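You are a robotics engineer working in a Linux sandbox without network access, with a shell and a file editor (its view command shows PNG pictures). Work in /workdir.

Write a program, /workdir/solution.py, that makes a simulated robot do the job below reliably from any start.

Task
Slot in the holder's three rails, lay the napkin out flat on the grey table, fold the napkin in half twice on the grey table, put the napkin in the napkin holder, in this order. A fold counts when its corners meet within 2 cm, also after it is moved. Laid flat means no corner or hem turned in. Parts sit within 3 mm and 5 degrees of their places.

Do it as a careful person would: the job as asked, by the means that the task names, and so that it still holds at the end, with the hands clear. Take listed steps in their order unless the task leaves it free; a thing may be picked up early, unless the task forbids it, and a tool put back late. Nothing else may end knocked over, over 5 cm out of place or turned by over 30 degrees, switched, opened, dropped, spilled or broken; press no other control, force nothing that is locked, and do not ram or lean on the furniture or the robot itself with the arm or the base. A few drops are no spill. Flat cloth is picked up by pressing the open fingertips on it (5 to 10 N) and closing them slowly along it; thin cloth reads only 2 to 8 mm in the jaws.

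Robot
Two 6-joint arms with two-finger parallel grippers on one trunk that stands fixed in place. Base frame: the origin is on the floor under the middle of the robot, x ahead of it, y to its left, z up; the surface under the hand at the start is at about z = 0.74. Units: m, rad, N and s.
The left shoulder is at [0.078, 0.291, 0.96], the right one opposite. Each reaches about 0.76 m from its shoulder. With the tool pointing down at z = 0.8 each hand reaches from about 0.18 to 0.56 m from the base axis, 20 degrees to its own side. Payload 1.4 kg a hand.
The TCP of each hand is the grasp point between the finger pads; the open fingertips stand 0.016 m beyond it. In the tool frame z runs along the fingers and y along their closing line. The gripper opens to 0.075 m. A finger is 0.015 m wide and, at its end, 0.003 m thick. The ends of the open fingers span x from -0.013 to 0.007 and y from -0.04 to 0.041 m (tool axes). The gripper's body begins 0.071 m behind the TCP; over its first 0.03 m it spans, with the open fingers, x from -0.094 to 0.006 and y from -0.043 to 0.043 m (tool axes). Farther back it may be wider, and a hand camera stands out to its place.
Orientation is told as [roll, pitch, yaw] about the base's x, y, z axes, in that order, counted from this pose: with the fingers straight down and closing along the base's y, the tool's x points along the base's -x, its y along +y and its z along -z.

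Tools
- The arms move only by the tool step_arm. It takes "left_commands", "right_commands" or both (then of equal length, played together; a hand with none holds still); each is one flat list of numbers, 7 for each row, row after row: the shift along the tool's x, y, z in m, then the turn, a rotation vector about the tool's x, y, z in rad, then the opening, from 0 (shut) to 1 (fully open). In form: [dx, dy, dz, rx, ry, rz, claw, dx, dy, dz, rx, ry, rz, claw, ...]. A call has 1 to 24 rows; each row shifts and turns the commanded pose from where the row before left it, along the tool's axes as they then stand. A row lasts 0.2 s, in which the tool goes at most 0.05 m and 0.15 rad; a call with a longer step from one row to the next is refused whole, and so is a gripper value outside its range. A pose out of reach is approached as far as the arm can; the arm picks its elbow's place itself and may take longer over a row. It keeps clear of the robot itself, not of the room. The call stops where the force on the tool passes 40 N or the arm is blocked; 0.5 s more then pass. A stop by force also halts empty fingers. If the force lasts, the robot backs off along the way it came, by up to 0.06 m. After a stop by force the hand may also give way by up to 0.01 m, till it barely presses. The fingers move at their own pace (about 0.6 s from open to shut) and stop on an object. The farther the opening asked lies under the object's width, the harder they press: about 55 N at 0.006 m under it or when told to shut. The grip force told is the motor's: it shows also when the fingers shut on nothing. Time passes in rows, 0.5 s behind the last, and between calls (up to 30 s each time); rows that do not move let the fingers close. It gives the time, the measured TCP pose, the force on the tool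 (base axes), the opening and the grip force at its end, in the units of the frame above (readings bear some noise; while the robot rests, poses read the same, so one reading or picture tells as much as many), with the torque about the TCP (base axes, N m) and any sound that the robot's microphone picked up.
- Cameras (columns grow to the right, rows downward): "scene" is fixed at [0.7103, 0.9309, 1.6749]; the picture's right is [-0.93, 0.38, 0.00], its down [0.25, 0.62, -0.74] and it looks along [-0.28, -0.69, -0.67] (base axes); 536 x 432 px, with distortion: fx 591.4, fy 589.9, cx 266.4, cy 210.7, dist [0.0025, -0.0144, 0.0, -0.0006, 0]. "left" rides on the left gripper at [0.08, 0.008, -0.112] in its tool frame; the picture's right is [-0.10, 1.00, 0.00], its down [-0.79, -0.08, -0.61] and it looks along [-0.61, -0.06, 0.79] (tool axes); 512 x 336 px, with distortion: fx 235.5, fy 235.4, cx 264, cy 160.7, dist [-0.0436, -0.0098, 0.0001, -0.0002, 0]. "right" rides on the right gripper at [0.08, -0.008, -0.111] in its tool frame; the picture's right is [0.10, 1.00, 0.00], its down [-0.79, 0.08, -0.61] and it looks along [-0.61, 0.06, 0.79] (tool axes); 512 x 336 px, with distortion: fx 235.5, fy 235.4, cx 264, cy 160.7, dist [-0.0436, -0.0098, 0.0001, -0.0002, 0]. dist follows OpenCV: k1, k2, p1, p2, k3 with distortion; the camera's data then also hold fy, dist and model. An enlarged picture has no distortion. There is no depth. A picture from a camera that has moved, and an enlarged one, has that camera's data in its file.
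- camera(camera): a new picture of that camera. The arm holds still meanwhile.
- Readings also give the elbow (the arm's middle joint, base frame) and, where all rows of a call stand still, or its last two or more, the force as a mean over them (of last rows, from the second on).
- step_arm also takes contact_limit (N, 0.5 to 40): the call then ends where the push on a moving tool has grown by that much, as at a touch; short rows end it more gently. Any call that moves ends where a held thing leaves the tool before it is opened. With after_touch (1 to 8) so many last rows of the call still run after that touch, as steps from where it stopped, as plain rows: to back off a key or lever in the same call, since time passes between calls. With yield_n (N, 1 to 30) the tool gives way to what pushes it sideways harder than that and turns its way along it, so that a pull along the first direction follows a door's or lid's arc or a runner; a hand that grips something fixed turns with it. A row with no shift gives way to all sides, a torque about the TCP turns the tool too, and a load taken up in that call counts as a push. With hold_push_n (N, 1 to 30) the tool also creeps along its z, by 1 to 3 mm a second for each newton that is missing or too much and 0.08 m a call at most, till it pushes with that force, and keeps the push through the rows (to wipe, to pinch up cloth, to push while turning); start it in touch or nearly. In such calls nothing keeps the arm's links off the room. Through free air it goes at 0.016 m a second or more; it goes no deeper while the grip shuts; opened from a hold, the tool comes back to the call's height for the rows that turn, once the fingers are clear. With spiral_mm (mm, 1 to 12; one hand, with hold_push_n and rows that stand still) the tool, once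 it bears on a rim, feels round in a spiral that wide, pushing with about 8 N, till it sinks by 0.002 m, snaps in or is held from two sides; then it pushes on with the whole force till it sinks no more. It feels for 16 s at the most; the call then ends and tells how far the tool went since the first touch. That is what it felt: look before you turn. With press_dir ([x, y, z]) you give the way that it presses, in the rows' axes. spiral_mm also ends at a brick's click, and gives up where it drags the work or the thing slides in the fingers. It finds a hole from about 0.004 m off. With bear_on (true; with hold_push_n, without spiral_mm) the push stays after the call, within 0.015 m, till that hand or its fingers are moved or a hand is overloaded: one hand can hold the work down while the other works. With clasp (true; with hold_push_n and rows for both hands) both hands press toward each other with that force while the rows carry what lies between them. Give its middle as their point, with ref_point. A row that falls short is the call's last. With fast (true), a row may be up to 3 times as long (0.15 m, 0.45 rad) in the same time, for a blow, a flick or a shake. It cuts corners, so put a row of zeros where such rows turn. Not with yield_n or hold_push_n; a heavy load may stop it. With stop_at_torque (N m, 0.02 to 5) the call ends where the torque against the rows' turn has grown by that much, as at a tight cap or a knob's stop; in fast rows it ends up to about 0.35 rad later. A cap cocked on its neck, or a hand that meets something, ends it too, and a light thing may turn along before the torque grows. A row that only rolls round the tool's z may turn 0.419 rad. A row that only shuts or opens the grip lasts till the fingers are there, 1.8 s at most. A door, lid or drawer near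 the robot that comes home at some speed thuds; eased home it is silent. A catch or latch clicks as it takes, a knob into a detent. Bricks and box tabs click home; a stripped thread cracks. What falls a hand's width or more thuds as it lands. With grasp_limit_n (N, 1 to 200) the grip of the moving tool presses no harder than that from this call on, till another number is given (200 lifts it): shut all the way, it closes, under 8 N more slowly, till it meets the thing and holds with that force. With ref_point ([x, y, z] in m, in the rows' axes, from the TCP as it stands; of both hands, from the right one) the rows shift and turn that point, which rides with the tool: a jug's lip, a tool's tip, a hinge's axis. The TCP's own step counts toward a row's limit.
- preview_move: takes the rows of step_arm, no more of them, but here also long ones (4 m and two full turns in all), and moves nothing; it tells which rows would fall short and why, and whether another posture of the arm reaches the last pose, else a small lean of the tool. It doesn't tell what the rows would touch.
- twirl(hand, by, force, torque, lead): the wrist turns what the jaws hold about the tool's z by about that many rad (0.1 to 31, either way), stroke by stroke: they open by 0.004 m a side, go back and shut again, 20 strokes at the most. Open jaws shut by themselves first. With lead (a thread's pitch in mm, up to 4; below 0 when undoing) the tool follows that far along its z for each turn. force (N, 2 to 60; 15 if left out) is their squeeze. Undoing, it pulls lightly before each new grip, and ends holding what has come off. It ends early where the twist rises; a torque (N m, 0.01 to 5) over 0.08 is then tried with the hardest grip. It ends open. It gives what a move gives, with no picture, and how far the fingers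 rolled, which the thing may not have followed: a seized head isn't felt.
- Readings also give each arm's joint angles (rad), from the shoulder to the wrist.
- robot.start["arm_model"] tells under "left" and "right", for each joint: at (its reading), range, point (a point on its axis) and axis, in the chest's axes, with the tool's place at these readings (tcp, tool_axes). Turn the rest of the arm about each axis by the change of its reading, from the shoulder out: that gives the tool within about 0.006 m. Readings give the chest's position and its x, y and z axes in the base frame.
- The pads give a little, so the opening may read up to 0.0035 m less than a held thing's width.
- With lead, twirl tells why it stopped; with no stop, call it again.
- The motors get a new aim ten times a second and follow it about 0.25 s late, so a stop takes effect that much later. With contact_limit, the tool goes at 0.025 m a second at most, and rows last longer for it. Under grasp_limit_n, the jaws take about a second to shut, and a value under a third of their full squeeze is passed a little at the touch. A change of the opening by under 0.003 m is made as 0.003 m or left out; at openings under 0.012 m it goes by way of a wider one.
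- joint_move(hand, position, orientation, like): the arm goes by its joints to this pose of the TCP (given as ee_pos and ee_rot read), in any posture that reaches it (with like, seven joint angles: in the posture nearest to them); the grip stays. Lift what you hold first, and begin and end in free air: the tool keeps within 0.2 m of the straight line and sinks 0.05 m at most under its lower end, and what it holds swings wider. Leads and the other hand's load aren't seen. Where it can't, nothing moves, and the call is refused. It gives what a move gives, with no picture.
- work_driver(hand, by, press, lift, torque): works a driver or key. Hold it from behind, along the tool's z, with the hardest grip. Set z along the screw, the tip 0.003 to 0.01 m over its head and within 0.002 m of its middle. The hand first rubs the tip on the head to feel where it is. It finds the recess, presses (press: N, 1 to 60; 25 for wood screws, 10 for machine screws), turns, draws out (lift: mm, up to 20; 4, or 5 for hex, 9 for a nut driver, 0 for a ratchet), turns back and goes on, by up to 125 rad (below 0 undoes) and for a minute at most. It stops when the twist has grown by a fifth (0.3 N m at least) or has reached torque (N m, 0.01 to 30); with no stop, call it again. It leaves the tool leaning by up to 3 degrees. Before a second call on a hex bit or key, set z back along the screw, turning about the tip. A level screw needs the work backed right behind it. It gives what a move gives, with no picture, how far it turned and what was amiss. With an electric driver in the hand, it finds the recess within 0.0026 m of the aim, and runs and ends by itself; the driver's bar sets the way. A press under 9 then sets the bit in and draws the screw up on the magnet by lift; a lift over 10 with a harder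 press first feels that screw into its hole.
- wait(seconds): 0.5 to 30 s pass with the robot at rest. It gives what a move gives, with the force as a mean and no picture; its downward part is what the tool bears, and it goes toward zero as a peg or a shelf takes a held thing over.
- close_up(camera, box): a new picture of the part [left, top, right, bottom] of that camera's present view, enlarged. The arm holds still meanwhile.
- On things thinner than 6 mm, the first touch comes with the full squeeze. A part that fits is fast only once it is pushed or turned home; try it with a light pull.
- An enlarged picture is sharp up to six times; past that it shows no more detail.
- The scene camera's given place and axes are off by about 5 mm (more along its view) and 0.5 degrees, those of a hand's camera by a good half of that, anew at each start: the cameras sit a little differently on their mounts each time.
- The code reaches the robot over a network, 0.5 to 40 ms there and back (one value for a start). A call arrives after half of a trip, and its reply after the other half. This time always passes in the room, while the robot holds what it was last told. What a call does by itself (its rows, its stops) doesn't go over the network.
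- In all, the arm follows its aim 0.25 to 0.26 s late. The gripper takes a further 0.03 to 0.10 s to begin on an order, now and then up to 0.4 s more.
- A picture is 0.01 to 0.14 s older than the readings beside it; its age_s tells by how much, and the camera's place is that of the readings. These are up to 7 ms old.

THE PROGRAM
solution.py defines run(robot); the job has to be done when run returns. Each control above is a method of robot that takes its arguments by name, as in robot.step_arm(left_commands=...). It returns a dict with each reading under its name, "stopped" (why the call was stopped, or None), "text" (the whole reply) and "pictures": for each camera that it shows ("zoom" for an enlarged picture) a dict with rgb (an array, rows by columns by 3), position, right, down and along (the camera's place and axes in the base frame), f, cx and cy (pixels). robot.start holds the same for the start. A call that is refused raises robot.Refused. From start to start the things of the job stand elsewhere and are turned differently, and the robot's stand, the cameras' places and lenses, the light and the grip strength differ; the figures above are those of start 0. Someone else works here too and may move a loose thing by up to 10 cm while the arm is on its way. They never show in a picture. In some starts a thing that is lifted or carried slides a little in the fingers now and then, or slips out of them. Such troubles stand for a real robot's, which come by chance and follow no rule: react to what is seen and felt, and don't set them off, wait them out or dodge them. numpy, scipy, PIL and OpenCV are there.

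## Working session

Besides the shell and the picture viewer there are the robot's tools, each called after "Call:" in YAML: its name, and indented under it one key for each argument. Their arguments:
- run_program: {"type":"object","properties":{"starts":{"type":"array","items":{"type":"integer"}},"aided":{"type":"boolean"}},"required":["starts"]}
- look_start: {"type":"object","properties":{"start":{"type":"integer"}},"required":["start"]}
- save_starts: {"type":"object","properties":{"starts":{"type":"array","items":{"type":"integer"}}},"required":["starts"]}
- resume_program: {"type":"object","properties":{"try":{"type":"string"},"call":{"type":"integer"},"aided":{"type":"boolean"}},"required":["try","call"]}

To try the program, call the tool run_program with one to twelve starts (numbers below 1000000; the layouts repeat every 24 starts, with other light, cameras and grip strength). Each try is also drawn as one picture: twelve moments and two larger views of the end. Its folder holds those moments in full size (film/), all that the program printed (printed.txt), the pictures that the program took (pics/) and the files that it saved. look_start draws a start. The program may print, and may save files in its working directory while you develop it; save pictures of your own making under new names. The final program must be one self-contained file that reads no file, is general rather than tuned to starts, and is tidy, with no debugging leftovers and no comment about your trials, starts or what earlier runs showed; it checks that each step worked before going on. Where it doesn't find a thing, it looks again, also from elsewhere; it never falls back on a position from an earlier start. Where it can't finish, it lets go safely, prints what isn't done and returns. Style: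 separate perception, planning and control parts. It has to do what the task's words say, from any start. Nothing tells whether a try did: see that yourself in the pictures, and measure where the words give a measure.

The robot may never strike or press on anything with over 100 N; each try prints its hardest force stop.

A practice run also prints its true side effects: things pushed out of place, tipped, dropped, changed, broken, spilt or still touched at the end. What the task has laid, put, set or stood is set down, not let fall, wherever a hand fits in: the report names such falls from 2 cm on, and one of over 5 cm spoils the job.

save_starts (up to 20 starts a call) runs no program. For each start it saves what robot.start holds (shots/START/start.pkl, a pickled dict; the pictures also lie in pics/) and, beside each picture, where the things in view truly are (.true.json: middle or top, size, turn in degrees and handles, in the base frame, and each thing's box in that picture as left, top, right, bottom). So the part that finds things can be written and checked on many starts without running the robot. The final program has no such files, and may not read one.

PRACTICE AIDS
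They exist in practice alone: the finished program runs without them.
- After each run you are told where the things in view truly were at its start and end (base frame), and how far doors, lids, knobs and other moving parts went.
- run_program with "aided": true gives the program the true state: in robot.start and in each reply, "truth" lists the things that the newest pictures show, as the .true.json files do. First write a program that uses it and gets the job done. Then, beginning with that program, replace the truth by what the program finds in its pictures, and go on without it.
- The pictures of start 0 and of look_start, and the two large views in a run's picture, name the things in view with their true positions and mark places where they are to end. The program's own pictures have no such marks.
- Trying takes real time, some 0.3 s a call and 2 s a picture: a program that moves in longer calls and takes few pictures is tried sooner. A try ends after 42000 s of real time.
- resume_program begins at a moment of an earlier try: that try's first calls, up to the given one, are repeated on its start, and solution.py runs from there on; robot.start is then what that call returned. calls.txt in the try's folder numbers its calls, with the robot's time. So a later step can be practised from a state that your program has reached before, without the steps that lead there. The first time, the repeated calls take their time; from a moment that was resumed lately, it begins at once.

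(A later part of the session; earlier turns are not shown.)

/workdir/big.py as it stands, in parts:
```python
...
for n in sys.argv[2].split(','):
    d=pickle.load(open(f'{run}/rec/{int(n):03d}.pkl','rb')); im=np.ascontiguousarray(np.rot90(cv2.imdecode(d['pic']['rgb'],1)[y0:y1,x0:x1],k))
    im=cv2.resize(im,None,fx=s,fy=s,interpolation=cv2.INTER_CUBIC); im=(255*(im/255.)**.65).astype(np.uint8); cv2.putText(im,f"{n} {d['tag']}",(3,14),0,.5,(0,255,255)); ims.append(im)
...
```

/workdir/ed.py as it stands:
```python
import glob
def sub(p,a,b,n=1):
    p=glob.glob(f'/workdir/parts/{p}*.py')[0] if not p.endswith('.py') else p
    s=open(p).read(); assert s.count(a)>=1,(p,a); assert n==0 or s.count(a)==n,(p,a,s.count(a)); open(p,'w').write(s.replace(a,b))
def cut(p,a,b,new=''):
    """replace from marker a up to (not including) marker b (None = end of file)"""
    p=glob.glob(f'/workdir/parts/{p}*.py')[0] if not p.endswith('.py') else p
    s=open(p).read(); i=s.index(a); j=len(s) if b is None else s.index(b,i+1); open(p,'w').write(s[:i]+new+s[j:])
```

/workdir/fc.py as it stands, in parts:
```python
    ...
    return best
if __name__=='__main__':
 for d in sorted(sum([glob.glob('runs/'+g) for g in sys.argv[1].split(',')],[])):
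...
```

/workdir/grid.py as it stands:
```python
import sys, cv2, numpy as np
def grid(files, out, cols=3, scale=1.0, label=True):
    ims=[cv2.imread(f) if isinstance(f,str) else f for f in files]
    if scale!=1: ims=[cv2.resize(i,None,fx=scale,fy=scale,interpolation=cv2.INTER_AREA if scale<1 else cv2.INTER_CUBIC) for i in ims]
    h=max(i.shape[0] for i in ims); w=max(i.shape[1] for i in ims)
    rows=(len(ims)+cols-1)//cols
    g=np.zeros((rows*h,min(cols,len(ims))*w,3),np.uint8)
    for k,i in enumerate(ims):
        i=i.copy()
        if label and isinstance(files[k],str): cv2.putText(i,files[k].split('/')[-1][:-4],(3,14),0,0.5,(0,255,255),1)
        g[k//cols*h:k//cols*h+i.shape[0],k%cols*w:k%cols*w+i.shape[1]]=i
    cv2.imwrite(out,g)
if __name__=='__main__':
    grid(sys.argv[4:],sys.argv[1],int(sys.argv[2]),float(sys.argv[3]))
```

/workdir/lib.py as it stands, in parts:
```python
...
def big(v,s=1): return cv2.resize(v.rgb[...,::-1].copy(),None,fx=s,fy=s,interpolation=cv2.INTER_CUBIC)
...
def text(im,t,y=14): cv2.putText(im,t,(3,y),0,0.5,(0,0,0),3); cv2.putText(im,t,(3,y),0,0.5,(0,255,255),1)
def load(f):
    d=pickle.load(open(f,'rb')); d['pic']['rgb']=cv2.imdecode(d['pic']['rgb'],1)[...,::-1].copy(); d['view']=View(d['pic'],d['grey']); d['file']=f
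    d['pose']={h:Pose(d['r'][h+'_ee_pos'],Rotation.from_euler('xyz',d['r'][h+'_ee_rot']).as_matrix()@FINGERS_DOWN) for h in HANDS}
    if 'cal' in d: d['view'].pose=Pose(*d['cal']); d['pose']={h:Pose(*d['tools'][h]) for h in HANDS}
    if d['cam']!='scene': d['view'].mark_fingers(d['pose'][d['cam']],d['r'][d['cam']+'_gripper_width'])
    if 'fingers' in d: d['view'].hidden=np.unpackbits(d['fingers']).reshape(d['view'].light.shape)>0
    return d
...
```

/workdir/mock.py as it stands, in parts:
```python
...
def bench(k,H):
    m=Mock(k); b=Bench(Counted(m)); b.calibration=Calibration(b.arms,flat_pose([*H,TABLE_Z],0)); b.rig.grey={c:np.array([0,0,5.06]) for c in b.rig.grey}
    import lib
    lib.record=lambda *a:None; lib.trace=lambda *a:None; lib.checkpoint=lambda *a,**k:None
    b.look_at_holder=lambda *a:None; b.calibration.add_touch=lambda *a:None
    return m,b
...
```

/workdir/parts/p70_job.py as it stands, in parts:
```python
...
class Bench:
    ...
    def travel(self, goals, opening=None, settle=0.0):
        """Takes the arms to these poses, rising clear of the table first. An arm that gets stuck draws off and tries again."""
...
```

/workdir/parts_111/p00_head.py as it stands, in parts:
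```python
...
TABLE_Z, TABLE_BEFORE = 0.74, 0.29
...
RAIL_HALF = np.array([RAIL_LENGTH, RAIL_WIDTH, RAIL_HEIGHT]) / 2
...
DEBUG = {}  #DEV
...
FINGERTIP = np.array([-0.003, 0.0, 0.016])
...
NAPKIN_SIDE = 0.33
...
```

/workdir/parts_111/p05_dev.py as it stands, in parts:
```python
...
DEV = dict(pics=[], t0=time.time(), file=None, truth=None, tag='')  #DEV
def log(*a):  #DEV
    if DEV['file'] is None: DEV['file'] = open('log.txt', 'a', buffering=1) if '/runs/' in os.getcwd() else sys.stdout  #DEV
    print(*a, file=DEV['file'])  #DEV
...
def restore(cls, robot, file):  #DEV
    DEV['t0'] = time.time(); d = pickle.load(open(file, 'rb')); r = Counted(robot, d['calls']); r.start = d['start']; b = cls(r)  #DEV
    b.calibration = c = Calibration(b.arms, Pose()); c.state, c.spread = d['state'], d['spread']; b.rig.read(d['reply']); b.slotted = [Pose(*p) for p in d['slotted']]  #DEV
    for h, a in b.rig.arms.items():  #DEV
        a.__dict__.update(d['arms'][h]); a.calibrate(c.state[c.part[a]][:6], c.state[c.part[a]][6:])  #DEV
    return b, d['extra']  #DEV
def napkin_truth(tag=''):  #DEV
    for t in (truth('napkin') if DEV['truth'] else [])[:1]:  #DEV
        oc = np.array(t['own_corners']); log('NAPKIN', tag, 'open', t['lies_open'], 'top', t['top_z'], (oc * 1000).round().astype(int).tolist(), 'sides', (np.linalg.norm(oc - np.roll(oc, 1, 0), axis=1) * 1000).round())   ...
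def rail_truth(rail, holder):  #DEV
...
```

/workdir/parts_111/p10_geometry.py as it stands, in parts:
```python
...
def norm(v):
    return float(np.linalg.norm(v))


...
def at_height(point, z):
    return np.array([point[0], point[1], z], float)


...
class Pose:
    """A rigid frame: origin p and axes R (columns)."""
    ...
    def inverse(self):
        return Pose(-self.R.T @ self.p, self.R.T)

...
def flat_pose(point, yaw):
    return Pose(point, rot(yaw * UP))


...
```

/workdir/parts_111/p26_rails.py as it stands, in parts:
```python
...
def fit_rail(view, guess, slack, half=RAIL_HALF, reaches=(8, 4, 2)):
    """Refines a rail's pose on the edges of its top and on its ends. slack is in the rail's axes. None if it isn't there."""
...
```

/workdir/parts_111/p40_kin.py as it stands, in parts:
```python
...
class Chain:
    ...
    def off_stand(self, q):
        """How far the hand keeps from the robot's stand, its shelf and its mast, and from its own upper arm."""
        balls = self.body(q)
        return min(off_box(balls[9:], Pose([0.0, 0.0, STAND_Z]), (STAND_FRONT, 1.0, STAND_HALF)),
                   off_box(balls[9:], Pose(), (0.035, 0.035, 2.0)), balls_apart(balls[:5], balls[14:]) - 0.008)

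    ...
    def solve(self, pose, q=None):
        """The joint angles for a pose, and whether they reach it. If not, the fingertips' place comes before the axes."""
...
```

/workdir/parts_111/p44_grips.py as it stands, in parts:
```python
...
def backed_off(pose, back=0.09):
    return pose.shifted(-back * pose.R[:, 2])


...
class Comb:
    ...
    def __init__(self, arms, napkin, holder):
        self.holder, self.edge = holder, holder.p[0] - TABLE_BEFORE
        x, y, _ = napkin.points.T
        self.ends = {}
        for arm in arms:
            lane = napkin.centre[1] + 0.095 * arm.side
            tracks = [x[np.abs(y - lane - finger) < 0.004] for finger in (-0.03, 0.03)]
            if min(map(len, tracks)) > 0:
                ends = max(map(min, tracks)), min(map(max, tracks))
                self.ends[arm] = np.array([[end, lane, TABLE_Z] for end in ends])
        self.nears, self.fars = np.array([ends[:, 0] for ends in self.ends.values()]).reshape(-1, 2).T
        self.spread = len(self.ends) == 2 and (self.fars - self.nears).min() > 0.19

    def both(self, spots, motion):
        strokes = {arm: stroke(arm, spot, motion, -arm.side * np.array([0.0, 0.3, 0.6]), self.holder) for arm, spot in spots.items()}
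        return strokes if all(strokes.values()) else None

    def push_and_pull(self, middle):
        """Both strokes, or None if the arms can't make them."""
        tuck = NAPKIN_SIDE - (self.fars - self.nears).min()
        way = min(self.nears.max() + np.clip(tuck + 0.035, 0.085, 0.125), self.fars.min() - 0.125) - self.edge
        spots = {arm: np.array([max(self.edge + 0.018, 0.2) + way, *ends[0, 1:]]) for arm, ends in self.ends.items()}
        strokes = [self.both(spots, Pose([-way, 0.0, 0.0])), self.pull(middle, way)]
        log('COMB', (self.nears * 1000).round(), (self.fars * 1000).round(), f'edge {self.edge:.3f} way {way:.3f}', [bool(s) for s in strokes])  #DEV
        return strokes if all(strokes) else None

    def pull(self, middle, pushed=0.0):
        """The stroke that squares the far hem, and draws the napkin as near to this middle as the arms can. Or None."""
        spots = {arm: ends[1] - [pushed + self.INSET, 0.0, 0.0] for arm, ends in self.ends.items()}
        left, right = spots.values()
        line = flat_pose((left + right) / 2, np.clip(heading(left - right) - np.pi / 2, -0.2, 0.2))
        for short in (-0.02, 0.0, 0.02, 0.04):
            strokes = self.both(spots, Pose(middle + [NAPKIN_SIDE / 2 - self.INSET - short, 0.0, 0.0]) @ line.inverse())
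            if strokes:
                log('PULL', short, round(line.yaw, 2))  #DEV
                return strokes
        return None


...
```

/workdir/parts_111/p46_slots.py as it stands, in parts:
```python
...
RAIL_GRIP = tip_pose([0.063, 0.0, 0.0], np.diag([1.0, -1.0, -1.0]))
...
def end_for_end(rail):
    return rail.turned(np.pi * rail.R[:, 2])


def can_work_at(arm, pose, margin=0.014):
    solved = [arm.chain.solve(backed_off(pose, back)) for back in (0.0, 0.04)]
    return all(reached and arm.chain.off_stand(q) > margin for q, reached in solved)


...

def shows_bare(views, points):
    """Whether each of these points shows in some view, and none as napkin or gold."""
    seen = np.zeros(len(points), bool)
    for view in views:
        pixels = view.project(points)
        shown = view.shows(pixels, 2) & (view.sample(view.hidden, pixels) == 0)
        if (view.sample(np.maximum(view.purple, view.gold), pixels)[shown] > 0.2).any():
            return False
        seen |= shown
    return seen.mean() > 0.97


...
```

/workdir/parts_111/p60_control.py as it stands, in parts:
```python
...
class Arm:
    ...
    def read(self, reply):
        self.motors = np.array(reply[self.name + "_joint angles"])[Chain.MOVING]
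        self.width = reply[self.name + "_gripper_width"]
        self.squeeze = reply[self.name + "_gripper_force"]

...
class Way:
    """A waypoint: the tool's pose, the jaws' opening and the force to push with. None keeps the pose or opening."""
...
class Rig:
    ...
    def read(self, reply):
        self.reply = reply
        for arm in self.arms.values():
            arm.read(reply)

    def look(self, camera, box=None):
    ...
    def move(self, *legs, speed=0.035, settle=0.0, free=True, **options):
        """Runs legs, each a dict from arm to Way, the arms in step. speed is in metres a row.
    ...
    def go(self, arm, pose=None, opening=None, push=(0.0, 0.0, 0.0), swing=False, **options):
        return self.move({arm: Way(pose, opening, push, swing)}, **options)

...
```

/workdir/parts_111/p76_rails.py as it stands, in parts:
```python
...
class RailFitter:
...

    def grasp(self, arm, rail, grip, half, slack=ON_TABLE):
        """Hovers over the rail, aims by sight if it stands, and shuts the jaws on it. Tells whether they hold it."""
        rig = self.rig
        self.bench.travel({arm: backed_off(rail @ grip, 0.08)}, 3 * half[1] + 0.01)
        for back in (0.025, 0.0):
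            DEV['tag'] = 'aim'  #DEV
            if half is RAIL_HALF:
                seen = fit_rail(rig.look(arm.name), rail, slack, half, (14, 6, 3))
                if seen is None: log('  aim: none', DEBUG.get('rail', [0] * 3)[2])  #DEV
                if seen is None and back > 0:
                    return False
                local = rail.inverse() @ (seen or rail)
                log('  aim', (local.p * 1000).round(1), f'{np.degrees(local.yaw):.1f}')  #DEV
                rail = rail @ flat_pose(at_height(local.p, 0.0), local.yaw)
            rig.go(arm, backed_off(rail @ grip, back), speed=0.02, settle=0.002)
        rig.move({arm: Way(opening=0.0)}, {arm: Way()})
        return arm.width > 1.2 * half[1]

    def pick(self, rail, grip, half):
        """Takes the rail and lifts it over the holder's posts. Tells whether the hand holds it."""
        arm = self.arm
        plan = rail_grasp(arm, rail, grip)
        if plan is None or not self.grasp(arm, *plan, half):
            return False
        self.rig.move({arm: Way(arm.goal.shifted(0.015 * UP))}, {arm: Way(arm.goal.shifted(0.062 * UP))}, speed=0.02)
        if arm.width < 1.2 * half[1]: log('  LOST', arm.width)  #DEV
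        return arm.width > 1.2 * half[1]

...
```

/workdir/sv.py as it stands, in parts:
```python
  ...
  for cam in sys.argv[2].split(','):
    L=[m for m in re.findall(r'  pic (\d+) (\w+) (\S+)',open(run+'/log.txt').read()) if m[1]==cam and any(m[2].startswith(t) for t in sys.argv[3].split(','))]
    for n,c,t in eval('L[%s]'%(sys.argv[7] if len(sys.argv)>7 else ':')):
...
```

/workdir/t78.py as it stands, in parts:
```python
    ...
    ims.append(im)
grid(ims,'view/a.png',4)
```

```bash
cd /workdir && cat > e.py <<'EOF'
from ed import *
cut('p46','def can_work_at','def shows_bare','''def can_work_at(arm, pose, margin=0.013):
    solved = [arm.chain.solve(backed_off(pose, back)) for back in (0.0, 0.04)]
    return all(reached and min(arm.chain.off_stand(q), arm.told.off_stand(q)) > margin for q, reached in solved)


def rolled(grip, roll):
    return grip.turned([roll, 0.0, 0.0], grip @ FINGERTIP)


def grip_roll(arm, rail, grip):
    """How far the hand has to lean round the rail to take it with this grip. None if it is out of reach."""
    rolls = [side * roll for roll in (0.0, 0.1, 0.2, 0.3, 0.38, 0.46, 0.54, 0.62) for side in (1, -1)]
    options = [(roll, 0.013) for roll in rolls[1:]] + [(roll, 0.003) for roll in rolls[-2:]]
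    return next((roll for roll, margin in options if can_work_at(arm, rail @ rolled(grip, roll), margin)), None)


def rail_grasp(arm, rail, grip):
    """The rail's pose with +x on the side that the camera is to be on. None if it is out of reach."""
    options = []
    for turned in (rail, end_for_end(rail)):
        roll = grip_roll(arm, turned, grip)
        if roll is not None:
            options.append((4 * abs(roll) + 0.3 * abs(arm.chain.solve(turned @ rolled(grip, roll))[0][5]), turned))
    return min(options, key=lambda option: option[0])[1] if options else None


''')
cut('p76','    def grasp(self','    def pick(self','''    def grasp(self, arm, rail, grip, half, slack=ON_TABLE):
        """Hovers over the rail, aims by sight if it stands, and shuts the jaws on it. Tells whether they hold it."""
        rig, roll = self.rig, grip_roll(arm, rail, grip) or 0.0
        self.bench.travel({arm: backed_off(rail @ rolled(grip, roll), 0.08)}, 3 * half[1] + 0.01)
        for back in (0.025, 0.0):
            DEV['tag'] = 'aim'  #DEV
            if half is RAIL_HALF:
                seen = fit_rail(rig.look(arm.name), rail, slack, half, (14, 6, 3))
                if seen is None: log('  aim: none', DEBUG.get('rail', [0] * 3)[2])  #DEV
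                if seen is None and back > 0:
                    return False
                local = rail.inverse() @ (seen or rail)
                rail = rail @ flat_pose(at_height(local.p, 0.0), local.yaw)
                roll = grip_roll(arm, rail, grip) or roll
                log('  aim', (local.p * 1000).round(1), f'{np.degrees(local.yaw):.1f}', 'roll', roll)  #DEV
            rig.go(arm, backed_off(rail @ rolled(grip, roll), back), speed=0.02, settle=0.002)
        if norm(rail @ grip @ FINGERTIP - arm.tip) > 0.008:
            log('  SHORT', rail @ grip @ FINGERTIP - arm.tip)  #DEV
            rig.go(arm, backed_off(arm.pose, 0.05), speed=0.02)
            return False
        rig.move({arm: Way(opening=0.0)}, {arm: Way()})
        return arm.width > 1.2 * half[1]

''')
sub('p76','''        plan = rail_grasp(arm, rail, grip)
        if plan is None or not self.grasp(arm, *plan, half):''','''        rail = rail_grasp(arm, rail, grip)
        if rail is None or not self.grasp(arm, rail, grip, half):''')
EOF
python e.py; sed -n 170,198p runs/111_start154/log.txt | cut -c1-230; cat rt.py
```

```text
  pic 35 left examine
  EXAMINE [0.181 0.124] [([0.181, 0.112], -84, 0.88, '')]
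    t=149.8 real=164 l n=5 tip=[203.8 180.1 823.6] miss=[ 0.5 -2.5  2.7] rot=[-0.7  0.1 -0.3] lag=[ -9.  14.   7.  -7. -24. -24.] F=[-0.9, -0.9, 2.1] w=0.028 gf=0.0 
  pic 36 left aim
  aim [10.6  3.4  0.7] -0.4
    t=151.2 real=165 l n=4 tip=[176.  188.2 774.2] miss=[ 4.  -2.5  1. ] rot=[-0.8 -0.6 -0.3] lag=[  6.  13.   9. -18. -17.   8.] F=[0.9, 0.0, 3.0] w=0.028 gf=0.0 
    t=152.0 real=166 l n=1 tip=[180.9 184.9 773.6] miss=[-0.9  0.8  1.6] rot=[ 0.1  0.2 -0. ] lag=[ -9. -26. -11.  -8. -17. -16.] F=[0.0, -0.3, -3.8] w=0.028 gf=0.1 
    t=152.7 real=166 l n=1 tip=[181.8 184.2 775.1] miss=[-1.9  1.5  0.1] rot=[0.4 0.5 0. ] lag=[ -9. -21. -11.  18. -17. -15.] F=[0.4, -0.6, -3.0] w=0.028 gf=0.0 
    t=153.5 real=167 l n=1 tip=[179.1 185.4 775.2] miss=[ 0.9  0.3 -0. ] rot=[ 0.1 -0.2  0.1] lag=[ -9.  16. -11.  17. -13. -13.] F=[-3.8, 1.4, 1.2] w=0.028 gf=0.1 
  pic 37 left aim
  aim [ 1.8 -1.9  1.8] 0.2
    TEXT left hand out of reach, approached as far as the arm can: row 1 (row 1: the arm would meet the robot's body; short by 0.007 m and 0.0 rad)
    t=154.4 real=168 l n=3 tip=[175.9 187.6 767.9] miss=[ -3.7  -0.8 -15.9] rot=[-0.1 -0.4  0.2] lag=[  23.   65.   46. -103.  -17.   37.] F=[-0.2, 0.7, 2.2] w=0.028 gf=0.1 
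  RESYNC left [ 0. -2.  0. -2.  0.  2.] 155.1 
    TEXT left hand out of reach, approached as far as the arm can: row 1 (row 1: the arm would meet the robot's body; short by 0.016 m and 0.017 rad)
    t=155.9 real=169 l n=1 tip=[175.9 186.4 765. ] miss=[ -3.7   0.4 -12.9] rot=[ 0.4 -0.1  0.3] lag=[ 21.  61.  38. -82.   6.  37.] F=[0.0, 0.9, 1.8] w=0.028 gf=0.0 
  RESYNC left [ 2.  0.  0.  0. -2.  0.] 156.6 
    t=157.8 real=170 l n=2 tip=[174.5 186.6 765.7] miss=[ 1.2 -0.6 -1. ] rot=[-0.1 -0.3 -0.2] lag=[ 2.  2.  0. -7.  3. -1.] F=[0.8, -1.0, 0.8] w=0.0 gf=42.0 
    t=160.7 real=171 l n=12 tip=[403.3 296.  990.2] miss=[ 1.  -2.   0.9] rot=[-0.3 -0.2 -0.1] lag=[ -7.  21. -17.  12.  10. -16.] F=[-5.3, -0.5, -2.6] w=0.075 gf=0.0 
  pic 38 left inspect
  holder left score 0.36 agree 180 2
  cal chi 1.6 err [ -4.8   0.6   1.1  -1.7 -13.4   0. ]
    t=164.6 real=174 l n=16 tip=[310.6 155.3 988.6] miss=[ 0.7  0.  -1.6] rot=[0.  0.5 0.4] lag=[  6. -18.  11. -14.  12.  23.] F=[4.7, -1.3, 2.9] w=0.075 gf=0.0 
  pic 39 left inspect
  holder left score 0.40 agree 178 3
  cal chi 4.7 err [  1.4 -13.2   1.1  36.5   3.8   0. ]
INSPECT [[-0.3, -0.0], [-0.1, 0.9], [nan, nan]] [[3.5, 4.1], [-1.1, -0.6], [nan, nan]] seated 2 TRUE [[-266, -33, 6, 90], [-1, 116, 20, 0], [115, 1, 20, 0]]
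    t=169.5 real=178 l n=15 tip=[218.5 276.3 955.8] miss=[ 1.9 -0.3 -2.8] rot=[-0.1  0.5 -0.5] lag=[-16. -11.  17.   5. -20. -33.] F=[1.6, -2.2, 2.7] w=0.075 gf=0.1 
  pic 40 left rails
import sys,glob,re
for d in sorted(glob.glob('runs/'+sys.argv[1])):
    print('==',d[5:]); last=''
    for l in open(d+'/log.txt'):
        if 'truth: rail' in l: last=re.sub(r'\s+',' ',l.split('truth: rail')[1].split('believed')[0])
        elif l.startswith('  STATE'): print(' ',re.sub(r'\s+',' ',l.strip()[6:]),' TRUE',last)
        elif l.startswith('INSPECT'): print(l.strip().replace(', ',','))
        elif any(k in l for k in ('TEXT','LOST','not seen','none','UNREACHED','RESYNC','Traceback','RAIL ','LYING','SET DOWN','ROUTE')): print('  ',l.strip()[:170])
```

```bash
cd /workdir && cat > t80.py <<'EOF'
from lib import *
class R: 
    Refused=Exception; start=None
b,_=restore(Bench,R(),'runs/111_start146/ck_rails.pkl')
L=b.rig.left
for x in (.16,.165,.172,.18,.19,.2,.22,.25):
    rail=flat_pose([x,.124,TABLE_Z+.012],np.radians(96))
    t=time.time(); r=rail_grasp(L,rail,RAIL_GRIP)
    if r is None: print(x,None); continue
    roll=grip_roll(L,r,RAIL_GRIP); q=L.chain.solve(r@rolled(RAIL_GRIP,roll))[0]
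    print(x,round(r.yaw,2),roll,L.chain.off_stand(q),L.told.off_stand(q),time.time()-t)
EOF
python t80.py
```

```text
  cal chi 0.0 err [0. 0. 0.]
  cal chi 0.0 err [0. 0. 0.]
0.16 None
0.165 None
0.172 1.68 0.62 0.005289684935818311 0.008121314378476546 0.2731950283050537
0.18 1.68 0.62 0.011008500611930941 0.014134230711340477 0.2840769290924072
0.19 1.68 0.38 0.014234113825974712 0.016974782940610028 0.24613142013549805
0.2 1.68 0.3 0.016225006895672182 0.01881909038415331 0.23511576652526855
0.22 1.68 0.1 0.015394784053200244 0.0179619360955537 0.23241376876831055
0.25 1.68 -0.0 0.03498882118658477 0.03764548878188654 0.22019743919372559
```

```bash
cd /workdir && cat > e.py <<'EOF'
from ed import *
sub('p44','''            lane = napkin.centre[1] + 0.095 * arm.side
''','''            lane = napkin.centre[1] + np.clip(np.ptp(y[np.abs(x - napkin.centre[0]) < 0.004]) / 2 - 0.065, 0.075, 0.095) * arm.side
''')
cut('p44','    def push_and_pull','    def pull(self','''    def push_and_pull(self, middle):
        """Both strokes, or None if the arms can't make them. The first comes back till most of the cloth lies on the table."""
        tuck = NAPKIN_SIDE - (self.fars - self.nears).min()
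        way = min(self.nears.max() + np.clip(tuck + 0.035, 0.085, 0.125), self.fars.min() - 0.125) - self.edge
        pushed = min(way, self.fars.min() - self.edge - 0.185)
        spots = {arm: np.array([max(self.edge + 0.018, 0.2) + way, *ends[0, 1:]]) for arm, ends in self.ends.items()}
        out, back = (self.both(spots, Pose([-length, 0.0, 0.0])) for length in (way, pushed))
        pull = self.pull(middle, pushed, (way - pushed) / 3)
        log('COMB', (self.nears * 1000).round(), (self.fars * 1000).round(), f'edge {self.edge:.3f} way {way:.3f} {pushed:.3f}', bool(out), bool(pull))  #DEV
        return [{arm: out[arm] + back[arm][-1:] for arm in out}, pull] if out and back and pull else None

''')
sub('p44','''    def pull(self, middle, pushed=0.0):''','''    def pull(self, middle, pushed=0.0, deeper=0.0):''')
sub('p44','''        spots = {arm: ends[1] - [pushed + self.INSET, 0.0, 0.0] for''','''        inset = self.INSET + deeper
        spots = {arm: ends[1] - [pushed + inset, 0.0, 0.0] for''')
sub('p44','''[NAPKIN_SIDE / 2 - self.INSET - short,''','''[NAPKIN_SIDE / 2 - inset - short,''')
EOF
python e.py; grep -c "w-table-top\|w-holder-top" runs/*/log.txt | grep -v ":0" | tr '\n' ' '; grep -h "^COMB" runs/111*/log.txt | awk '{print}' | head -40
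```

```text
runs/104_start120/log.txt:2 runs/104_start126/log.txt:4 runs/104_start127/log.txt:1 runs/104_start133/log.txt:2 runs/104_start135/log.txt:3 runs/104_start136/log.txt:2 runs/104_start137/log.txt:3 runs/104_start140/log.txt:2 runs/105_start127/log.txt:1 runs/106_start127/log.txt:1 runs/107_start127/log.txt:1 runs/109_start127/log.txt:1 runs/110_start127/log.txt:1 runs/111_start146/log.txt:2 runs/111_start147/log.txt:1 runs/111_start148/log.txt:2 runs/111_start150/log.txt:1 runs/111_start151/log.txt:2 runs/111_start152/log.txt:1 runs/111_start153/log.txt:2 runs/111_start155/log.txt:2 COMB [270. 296.] [520. 512.] edge 0.248 way 0.139 [True, True]
COMB [284. 258.] [518. 498.] edge 0.248 way 0.125 [True, True]
COMB [250. 242.] [536. 516.] edge 0.248 way 0.093 [True, True]
COMB [262. 244.] [538. 438.] edge 0.248 way 0.065 [True, True]
COMB [244. 246.] [502. 490.] edge 0.248 way 0.117 [True, True]
COMB [270. 270.] [494. 520.] edge 0.248 way 0.121 [True, True]
COMB [270. 256.] [536. 510.] edge 0.247 way 0.134 [True, True]
COMB [258. 258.] [556. 546.] edge 0.247 way 0.096 [True, True]
COMB [258. 256.] [554. 546.] edge 0.247 way 0.096 [True, True]
COMB [254. 264.] [524. 538.] edge 0.247 way 0.112 [True, True]
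COMB [246. 232.] [534. 522.] edge 0.246 way 0.085 [True, True]
COMB [204. 176.] [434. 410.] edge 0.192 way 0.093 [True, True]
COMB [212. 224.] [476. 450.] edge 0.193 way 0.132 [True, True]
COMB [234. 278.] [540. 570.] edge 0.193 way 0.170 [True, True]
COMB [260. 230.] [548. 496.] edge 0.243 way 0.116 [True, True]
COMB [264. 258.] [468. 496.] edge 0.251 way 0.092 [True, True]
COMB [206. 198.] [482. 434.] edge 0.200 way 0.109 [True, True]
COMB [224. 208.] [502. 480.] edge 0.200 way 0.117 [True, True]
COMB [250. 206.] [572. 532.] edge 0.200 way 0.135 [True, True]
COMB [222. 222.] [486. 504.] edge 0.201 way 0.122 [True, True]
COMB [240. 206.] [550. 514.] edge 0.201 way 0.124 [True, True]
COMB [254. 202.] [556. 526.] edge 0.201 way 0.138 [True, True]
COMB [224. 218.] [492. 494.] edge 0.201 way 0.120 [True, True]
COMB [234. 204.] [556. 530.] edge 0.201 way 0.118 [True, True]
COMB [198. 176.] [438. 438.] edge 0.147 way 0.166 [True, True]
COMB [202. 212.] [444. 408.] edge 0.147 way 0.136 [True, True]
COMB [228. 270.] [554. 590.] edge 0.147 way 0.208 [True, True]
COMB [212. 174.] [444. 450.] edge 0.148 way 0.171 [True, True]
COMB [238. 232.] [502. 508.] edge 0.206 way 0.133 [True, True]
COMB [210. 216.] [468. 472.] edge 0.205 way 0.120 [True, True]
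COMB [230. 214.] [440. 472.] edge 0.207 way 0.108 [True, True]
COMB [270. 256.] [528. 550.] edge 0.207 way 0.170 [True, True]
COMB [246. 244.] [558. 554.] edge 0.256 way 0.075 [True, True]
COMB [252. 260.] [534. 486.] edge 0.259 way 0.102 [True, True]
COMB [268. 278.] [508. 476.] edge 0.258 way 0.093 [True, True]
COMB [278. 262.] [604. 584.] edge 0.258 way 0.105 [True, True]
```

```bash
cd /workdir && cat > q1.py <<'EOF'
from lib import *
import re
def samples(globs,tags):
    for run in sum([sorted(glob.glob('runs/'+g)) for g in globs.split(',')],[]):
        for n,c,t in re.findall(r'  pic (\d+) (\w+) (\S+)',open(run+'/log.txt').read()):
            if t in tags and c!='scene':
                d=load(f'{run}/rec/{int(n):03d}.pkl'); T=[t for t in d['truth'] or [] if t['name']=='napkin']
                if T: yield run,n,t,d,np.array(T[0]['own_corners'])
if __name__=='__main__':
    ims=[]
    for run,n,t,d,c in samples(sys.argv[1],sys.argv[2].split(',')):
        gap=np.linalg.norm(c[:,None]-c[None],axis=-1).max()
        if gap>.045: continue
        im=big(d['view'],float(sys.argv[4])); text(im,f"{run.split('/')[-1].replace('_start',':')}:{n} {t[2]} gap {gap*1000:.0f}"); ims.append(im)
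    grid(ims,'view/a.png',int(sys.argv[3])); print(len(ims))
EOF
python q1.py '104*,109*,110*,111*' s-table-top,s-holder-top 5 0.6
```

```text
33
```

View /workdir/view/a.png

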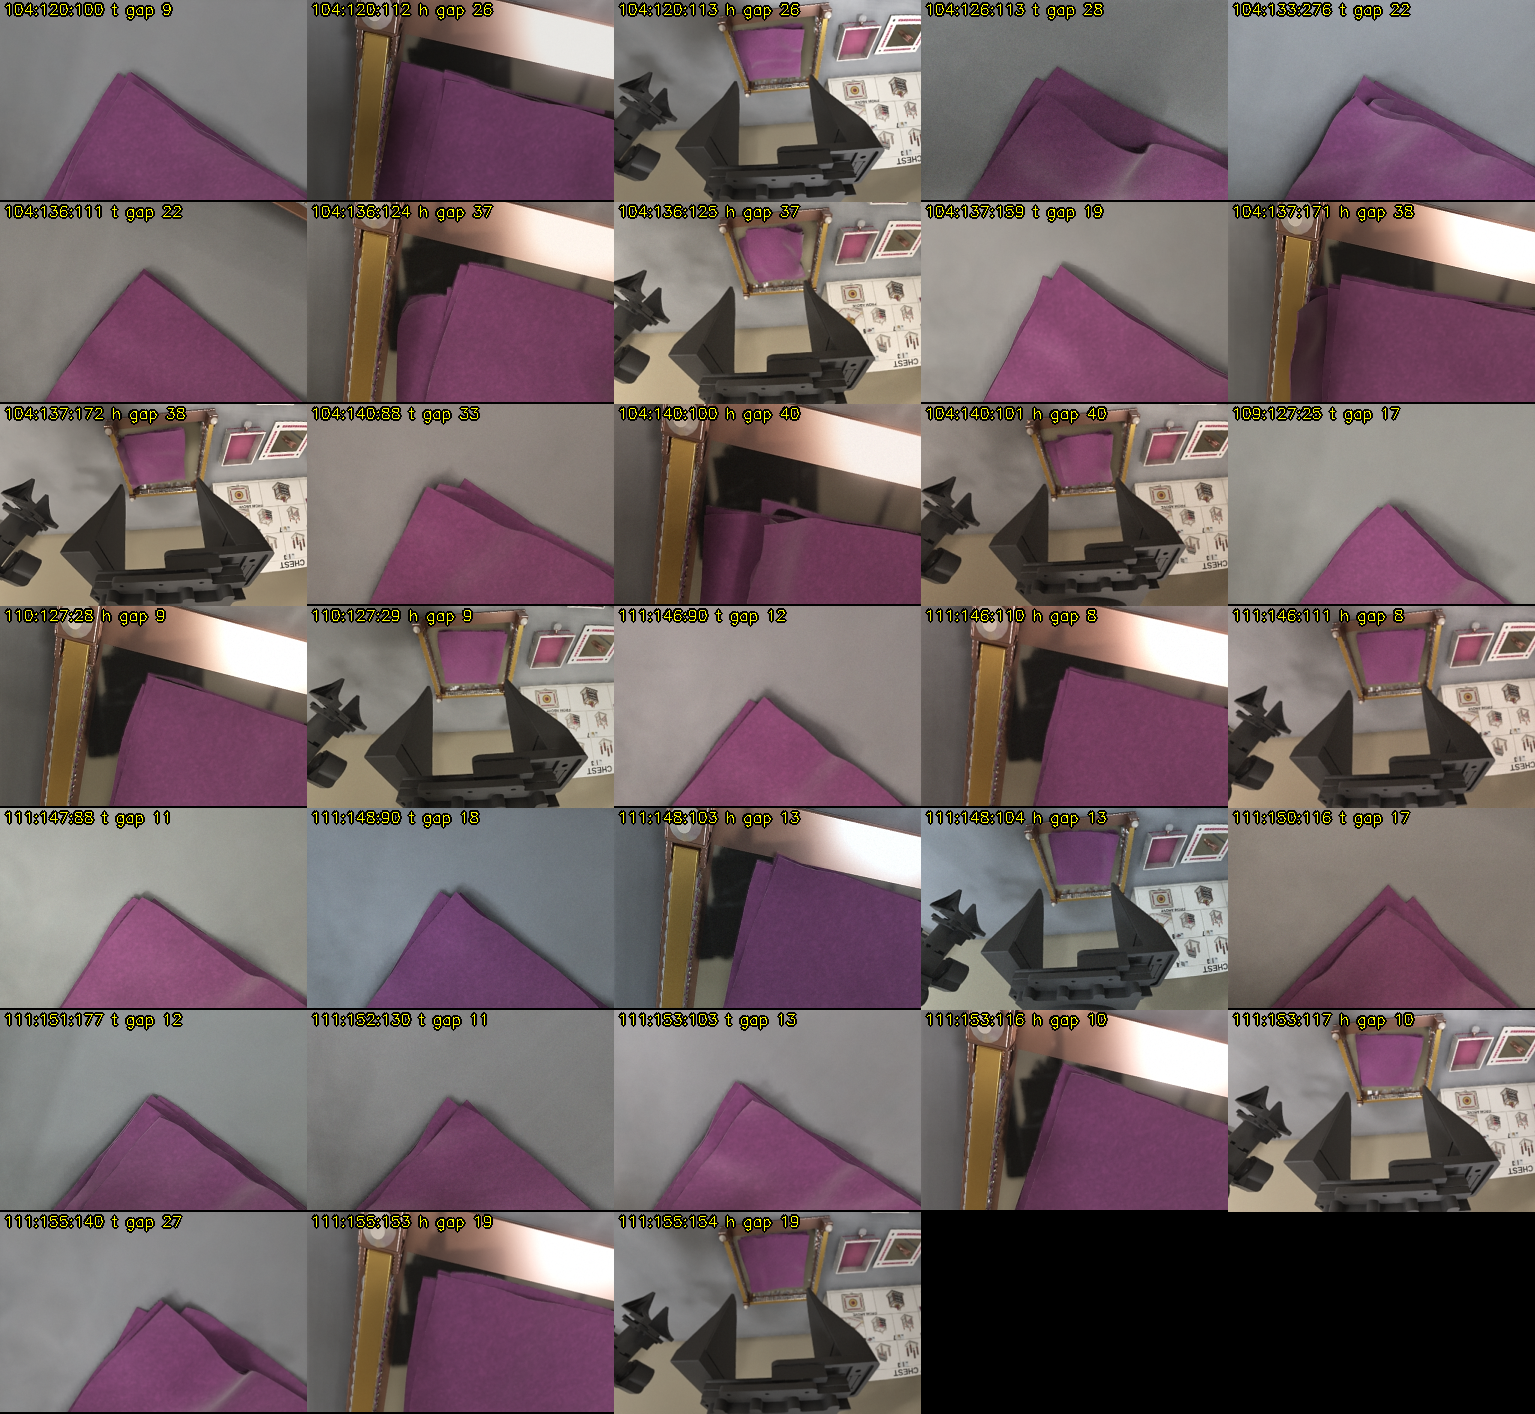

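```bash
cd /workdir && python q1.py '104*,109*,110*,111*' s-table-low 4 0.8
```

```text
15
```

View /workdir/view/a.png

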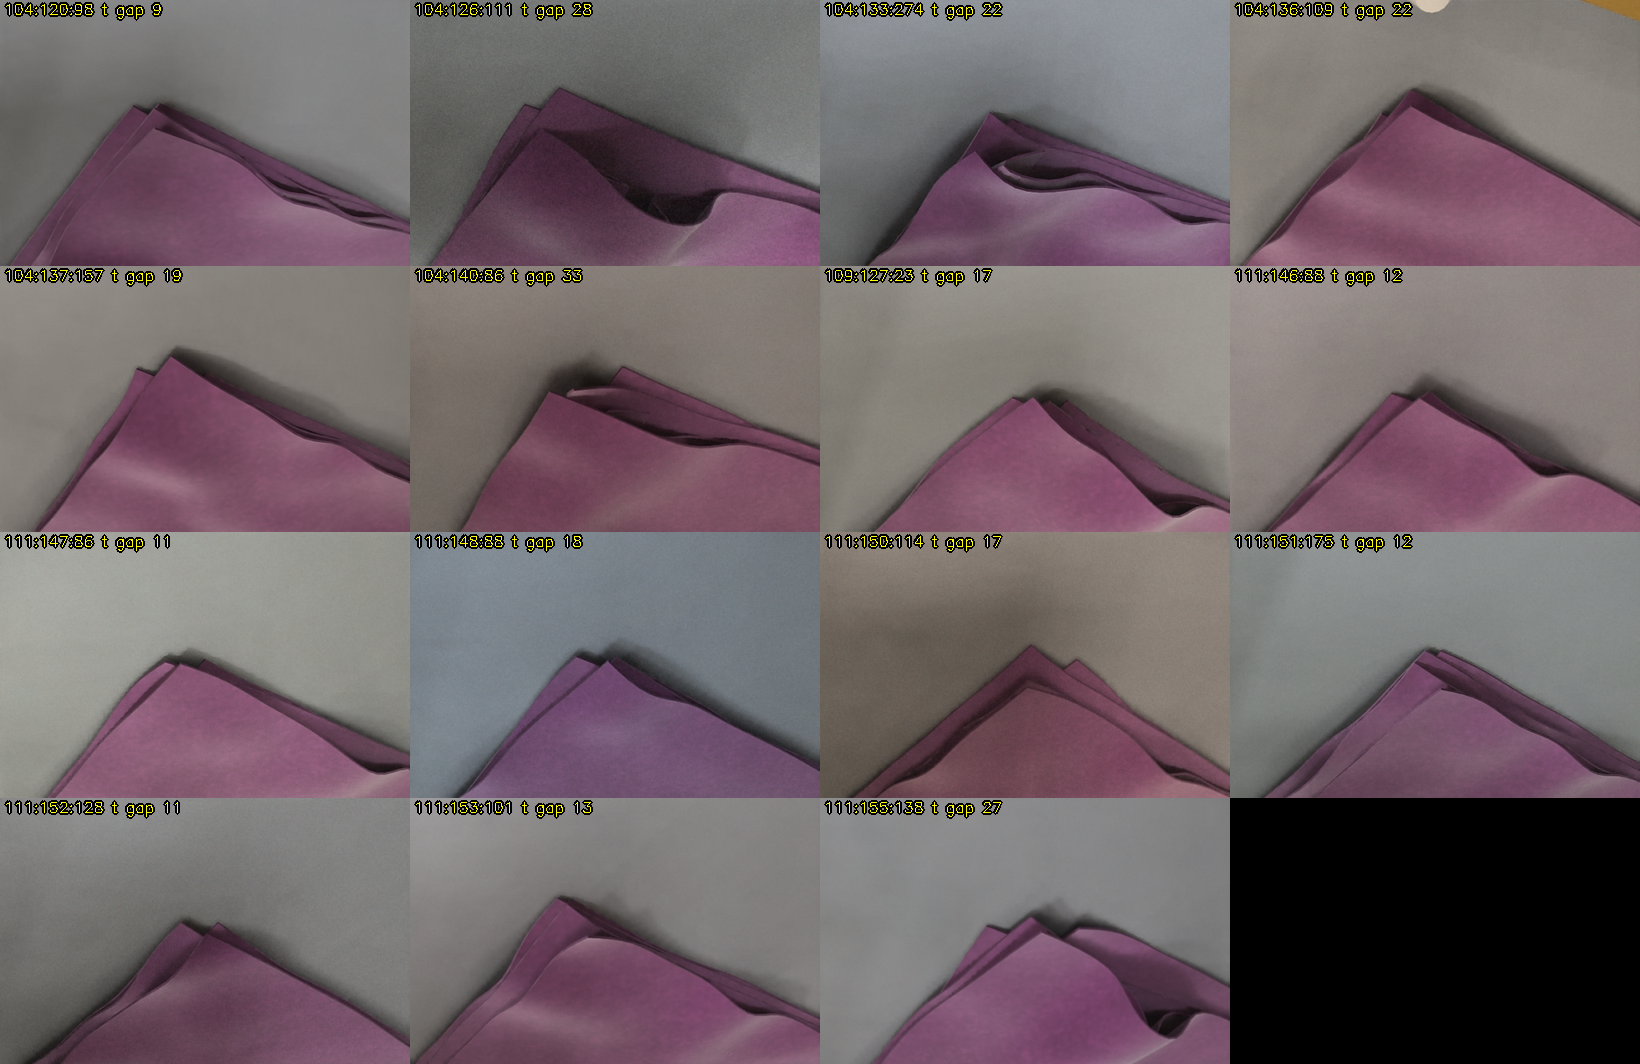

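```bash
cd /workdir && cat ly.py; python ly.py '111*'
```

```text
import sys,glob,re,ast,numpy as np
# per stage: layers 2,3,4 (bottom to top of the quarter) relative to layer 1, in the sheet frame
for g in sys.argv[1:]:
  for d in sorted(glob.glob('runs/'+g)):
    o=None; out=[]; n4=0; laid=0
    LL=open(d+'/log.txt').readlines()
    for i,l in enumerate(LL):
        if l.startswith('SHEET') and o is not None: m=re.findall(r'\[([^\]]*)\]',l); out.append('{'+'x'.join(m[1].replace('.','').split())+' r'+m[2].split()[0][:-1]+'}') if m[2].split() else 0
        if l.startswith(('  scooped','  far')): out.append(' '.join(l.split()))
        if l.startswith(('ERROR','HALT','Traceback')): out.append(l[:80])
        if not l.startswith('NAPKIN'): continue
        nx=[x for x in LL[i:i+4] if x.startswith('SHEET')]; qy=float(nx[0].split(']')[1].split()[0]) if nx else -1.53
        tag=l.split()[1]; c=np.array(ast.literal_eval(l[l.index('[['):l.index(']]')+2]))[:,:2].astype(float)
        def fr(y): return c[o]@np.array([[np.cos(y),-np.sin(y)],[np.sin(y),np.cos(y)]])
        f=lambda v:','.join(str(int(round(x))) for x in v)
        mx=int(np.linalg.norm(c[:,None]-c[None],axis=-1).max())
        if tag=='z-pinched':
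            far=np.argsort(c[:,1])[:2]; near=np.argsort(c[:,1])[2:]; far=far[np.argsort(c[far,0])]; near=near[np.argsort(c[near,0])]; o=[far[0],far[1],near[1],near[0]]; n4=laid=0
            out.append('\n  pinch L%d R%d'%(np.linalg.norm(c[o[2]]-c[o[3]]),np.linalg.norm(c[o[0]]-c[o[1]])))
        elif o is None: continue
        elif tag in('z-before','z-ready','z-mid','check2') or tag=='z-laid' and not laid: p=fr(-.55); out.append(f'{tag[2:]} F{f(p[1]-p[0])} N{f(p[2]-p[3])}'); laid=1
        elif tag in('check4','under','z-tow','z-shut'):
            p=(fr(np.pi-.3 if not n4 else qy)*[1,-1])[[1,0,3,2]]; out.append(('\n    ' if tag in('check4',) and not n4 else '')+f'{tag} '+' '.join(f(q-p[0]) for q in p[1:])+f' ={mx}'); n4+=1
    print(d[5:],' | '.join(out))
111_start144 
111_start145 HALT the napkin does not lie folded in the holder

111_start146 
  pinch L294 R293 | laid F-4,5 N-4,1 | before F-4,5 N-3,2 | ready F-4,5 N-3,2 | 
    check4 9,-6 1,3 5,3 =11 | {165x168 r6} | check4 8,-5 1,3 4,3 =10 | {160x166 r4} | check4 8,-5 1,3 5,2 =10 | {158x167 r4} | check4 8,-5 1,3 6,2 =10 | {158x167 r5} | check4 8,-5 1,3 6,2 =10 | {158x167 r5} | check4 8,-5 1,3 6,2 =10 | {158x167 r6} | scooped 0.0028 | z-tow 9,-3 3,4 6,4 =9 | check4 3,4 -2,2 -3,0 =7 | {165x165 r5}
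111_start147 
  pinch L294 R252 | laid F-6,6 N-4,-1 | before F-6,6 N-4,1 | ready F-5,5 N-4,1 | 
    check4 10,-6 5,-3 7,-2 =11 | {166x171 r8} | check4 11,-5 6,-4 8,-3 =12 | {160x167 r8} | check4 10,-5 5,-4 7,-4 =11 | {160x166 r8} | check4 10,-5 5,-4 7,-4 =11 | {160x166 r8} | check4 10,-5 5,-4 7,-4 =11 | {160x166 r8} | check4 10,-5 5,-4 7,-4 =11 | {160x166 r8} | check4 10,-5 5,-4 7,-4 =11 | {160x166 r8} | {312x323 r209} | {328x249 r137} | {330x268 r236} | {329x264 r165} | {330x266 r233} | {330x273 r251} | {330x273 r250} | {330x272 r249} | {330x270 r248} | {330x290 r266} | {330x276 r247} | {330x278 r246} | {330x330 r248} | {269x330 r195} | {330x278 r155} | {249x287 r25} | {270x306 r43} | {329x310 r29} | {307x320 r29} | {331x331 r9} | 
  pinch L292 R284 | laid F3,7 N3,1
111_start148 
  pinch L294 R295 | laid F-5,0 N-3,-2 | before F-6,0 N-3,1 | ready F-5,0 N-2,0 | 
    check4 17,-6 8,1 10,0 =18 | {164x168 r10} | check4 17,-5 7,2 11,0 =17 | {159x165 r7} | check4 16,-5 7,2 11,0 =16 | {156x165 r9} | scooped 0.003 | z-tow 17,-1 7,4 7,4 =17 | check4 3,10 -4,1 -4,0 =11 | {163x166 r7}
111_start149 
  pinch L290 R289 | {330x244 r225} | {330x271 r228} | {330x275 r223} | {225x304 r147} | {330x269 r159} | {329x249 r140} | {330x253 r215} | {330x212 r110} | {330x288 r224} | {330x281 r212} | {330x282 r208} | {252x238 r56} | {241x296 r130} | {267x250 r135} | {267x250 r135} | {253x251 r101} | {330x323 r242}
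111_start150 
  pinch L296 R295 | laid F-4,3 N-4,1 | before F-4,2 N-5,2 | ready F-4,3 N-4,1 | 
    check4 15,-3 10,-11 10,-12 =15 | {170x173 r10} | check4 15,-4 11,-12 10,-13 =16 | {164x171 r7} | check4 15,-4 12,-12 11,-13 =17 | {165x167 r7} | check4 15,-4 12,-12 11,-13 =17 | {165x167 r7} | check4 15,-4 12,-12 11,-13 =17 | {165x167 r7} | check4 15,-4 12,-12 11,-13 =17 | {165x167 r7} | check4 15,-4 12,-12 11,-13 =17 | {165x167 r7} | {299x309 r138} | {296x314 r149} | {210x283 r75} | {283x335 r20} | {326x330 r9} | {318x315 r25} | {333x331 r29} | {328x316 r33} | {329x326 r25} | {331x334 r23} | {280x338 r12} | {332x333 r8} | {330x334 r25} | {330x331 r35}
111_start151 
  pinch L297 R247 | laid F3,-15 N3,-3 | before F1,-12 N3,-3 | ready F1,-11 N3,-3 | 
    check4 31,-7 -40,-36 58,116 =180 | {194x186 r45} | {222x239 r88} | {297x236 r62} | {229x295 r108} | {244x290 r93} | {330x330 r244} | {326x324 r221} | {251x307 r54} | {329x326 r41} | {329x319 r35} | {331x324 r12} | 
  pinch L296 R288 | laid F6,-2 N8,2 | before F6,-2 N8,1 | ready F5,-2 N9,-1 | 
    check4 4,-2 5,-6 -6,-6 =10 | {167x172 r8} | check4 5,-2 6,-7 3,-11 =11 | {167x168 r6} | check4 5,-2 6,-6 2,-12 =12 | {167x167 r6} | check4 5,-2 6,-6 3,-12 =12 | {167x167 r7} | check4 5,-2 6,-6 3,-12 =12 | {167x167 r7} | check4 5,-2 6,-6 3,-12 =12 | {167x167 r7} | check4 5,-2 6,-6 3,-12 =12 | {167x167 r7} | check4 5,-2 6,-6 3,-12 =12 | {167x167 r7} | {307x308 r126} | {297x257 r71} | {275x278 r44} | HALT the napkin was not found

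111_start152 
  pinch L290 R298 | laid F4,0 N8,1 | before F3,-1 N8,1 | ready F3,-1 N7,2 | 
    check4 7,-6 10,-6 1,-4 =11 | {168x172 r6} | check4 7,-6 11,-6 3,-5 =12 | {164x170 r6} | check4 8,-6 11,-6 2,-5 =12 | {162x167 r6} | check4 8,-7 10,-7 4,-9 =12 | {162x167 r6} | check4 8,-7 10,-7 4,-9 =12 | {162x167 r6} | check4 8,-7 10,-7 4,-9 =12 | {162x167 r6} | check4 8,-7 10,-7 4,-9 =12 | {162x167 r6} | check4 8,-7 10,-7 4,-9 =12 | {162x167 r6} | {305x316 r122} | {305x251 r66} | {283x294 r74} | {265x275 r77} | {268x296 r58} | {330x310 r50} | {309x329 r59} | {335x334 r6}
111_start153 
  pinch L298 R282 | laid F5,-8 N7,-2 | before F5,-8 N6,-1 | ready F4,-8 N7,-2 | 
    check4 4,-1 1,0 -5,0 =9 | {165x169 r6} | check4 3,-1 1,-1 -6,-2 =9 | {166x166 r4} | check4 4,-1 1,-1 -6,-2 =10 | {165x165 r5} | scooped 0.0029 | z-tow 4,0 2,0 -3,-2 =7 | check4 0,1 0,1 2,-3 =4 | {162x164 r6}
111_start154 HALT the rails are not all slotted in

111_start155 
  pinch L298 R267 | {226x300 r98} | {274x309 r130} | {240x316 r68} | {330x308 r210} | {302x310 r61} | {324x330 r15} | {322x304 r26} | {331x325 r3} | 
  pinch L291 R292 | laid F3,-4 N5,3 | before F3,-4 N4,3 | ready F3,-4 N5,2 | 
    check4 21,-18 13,-6 11,-5 =27 | {160x164 r9} | check4 23,-16 16,-7 13,-6 =28 | {170x165 r11} | check4 23,-16 16,-7 12,-6 =28 | {172x168 r12} | scooped 0.0027 | z-tow 25,-10 21,-3 17,-1 =27 | check4 12,15 5,14 1,7 =19 | {171x167 r7}
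```

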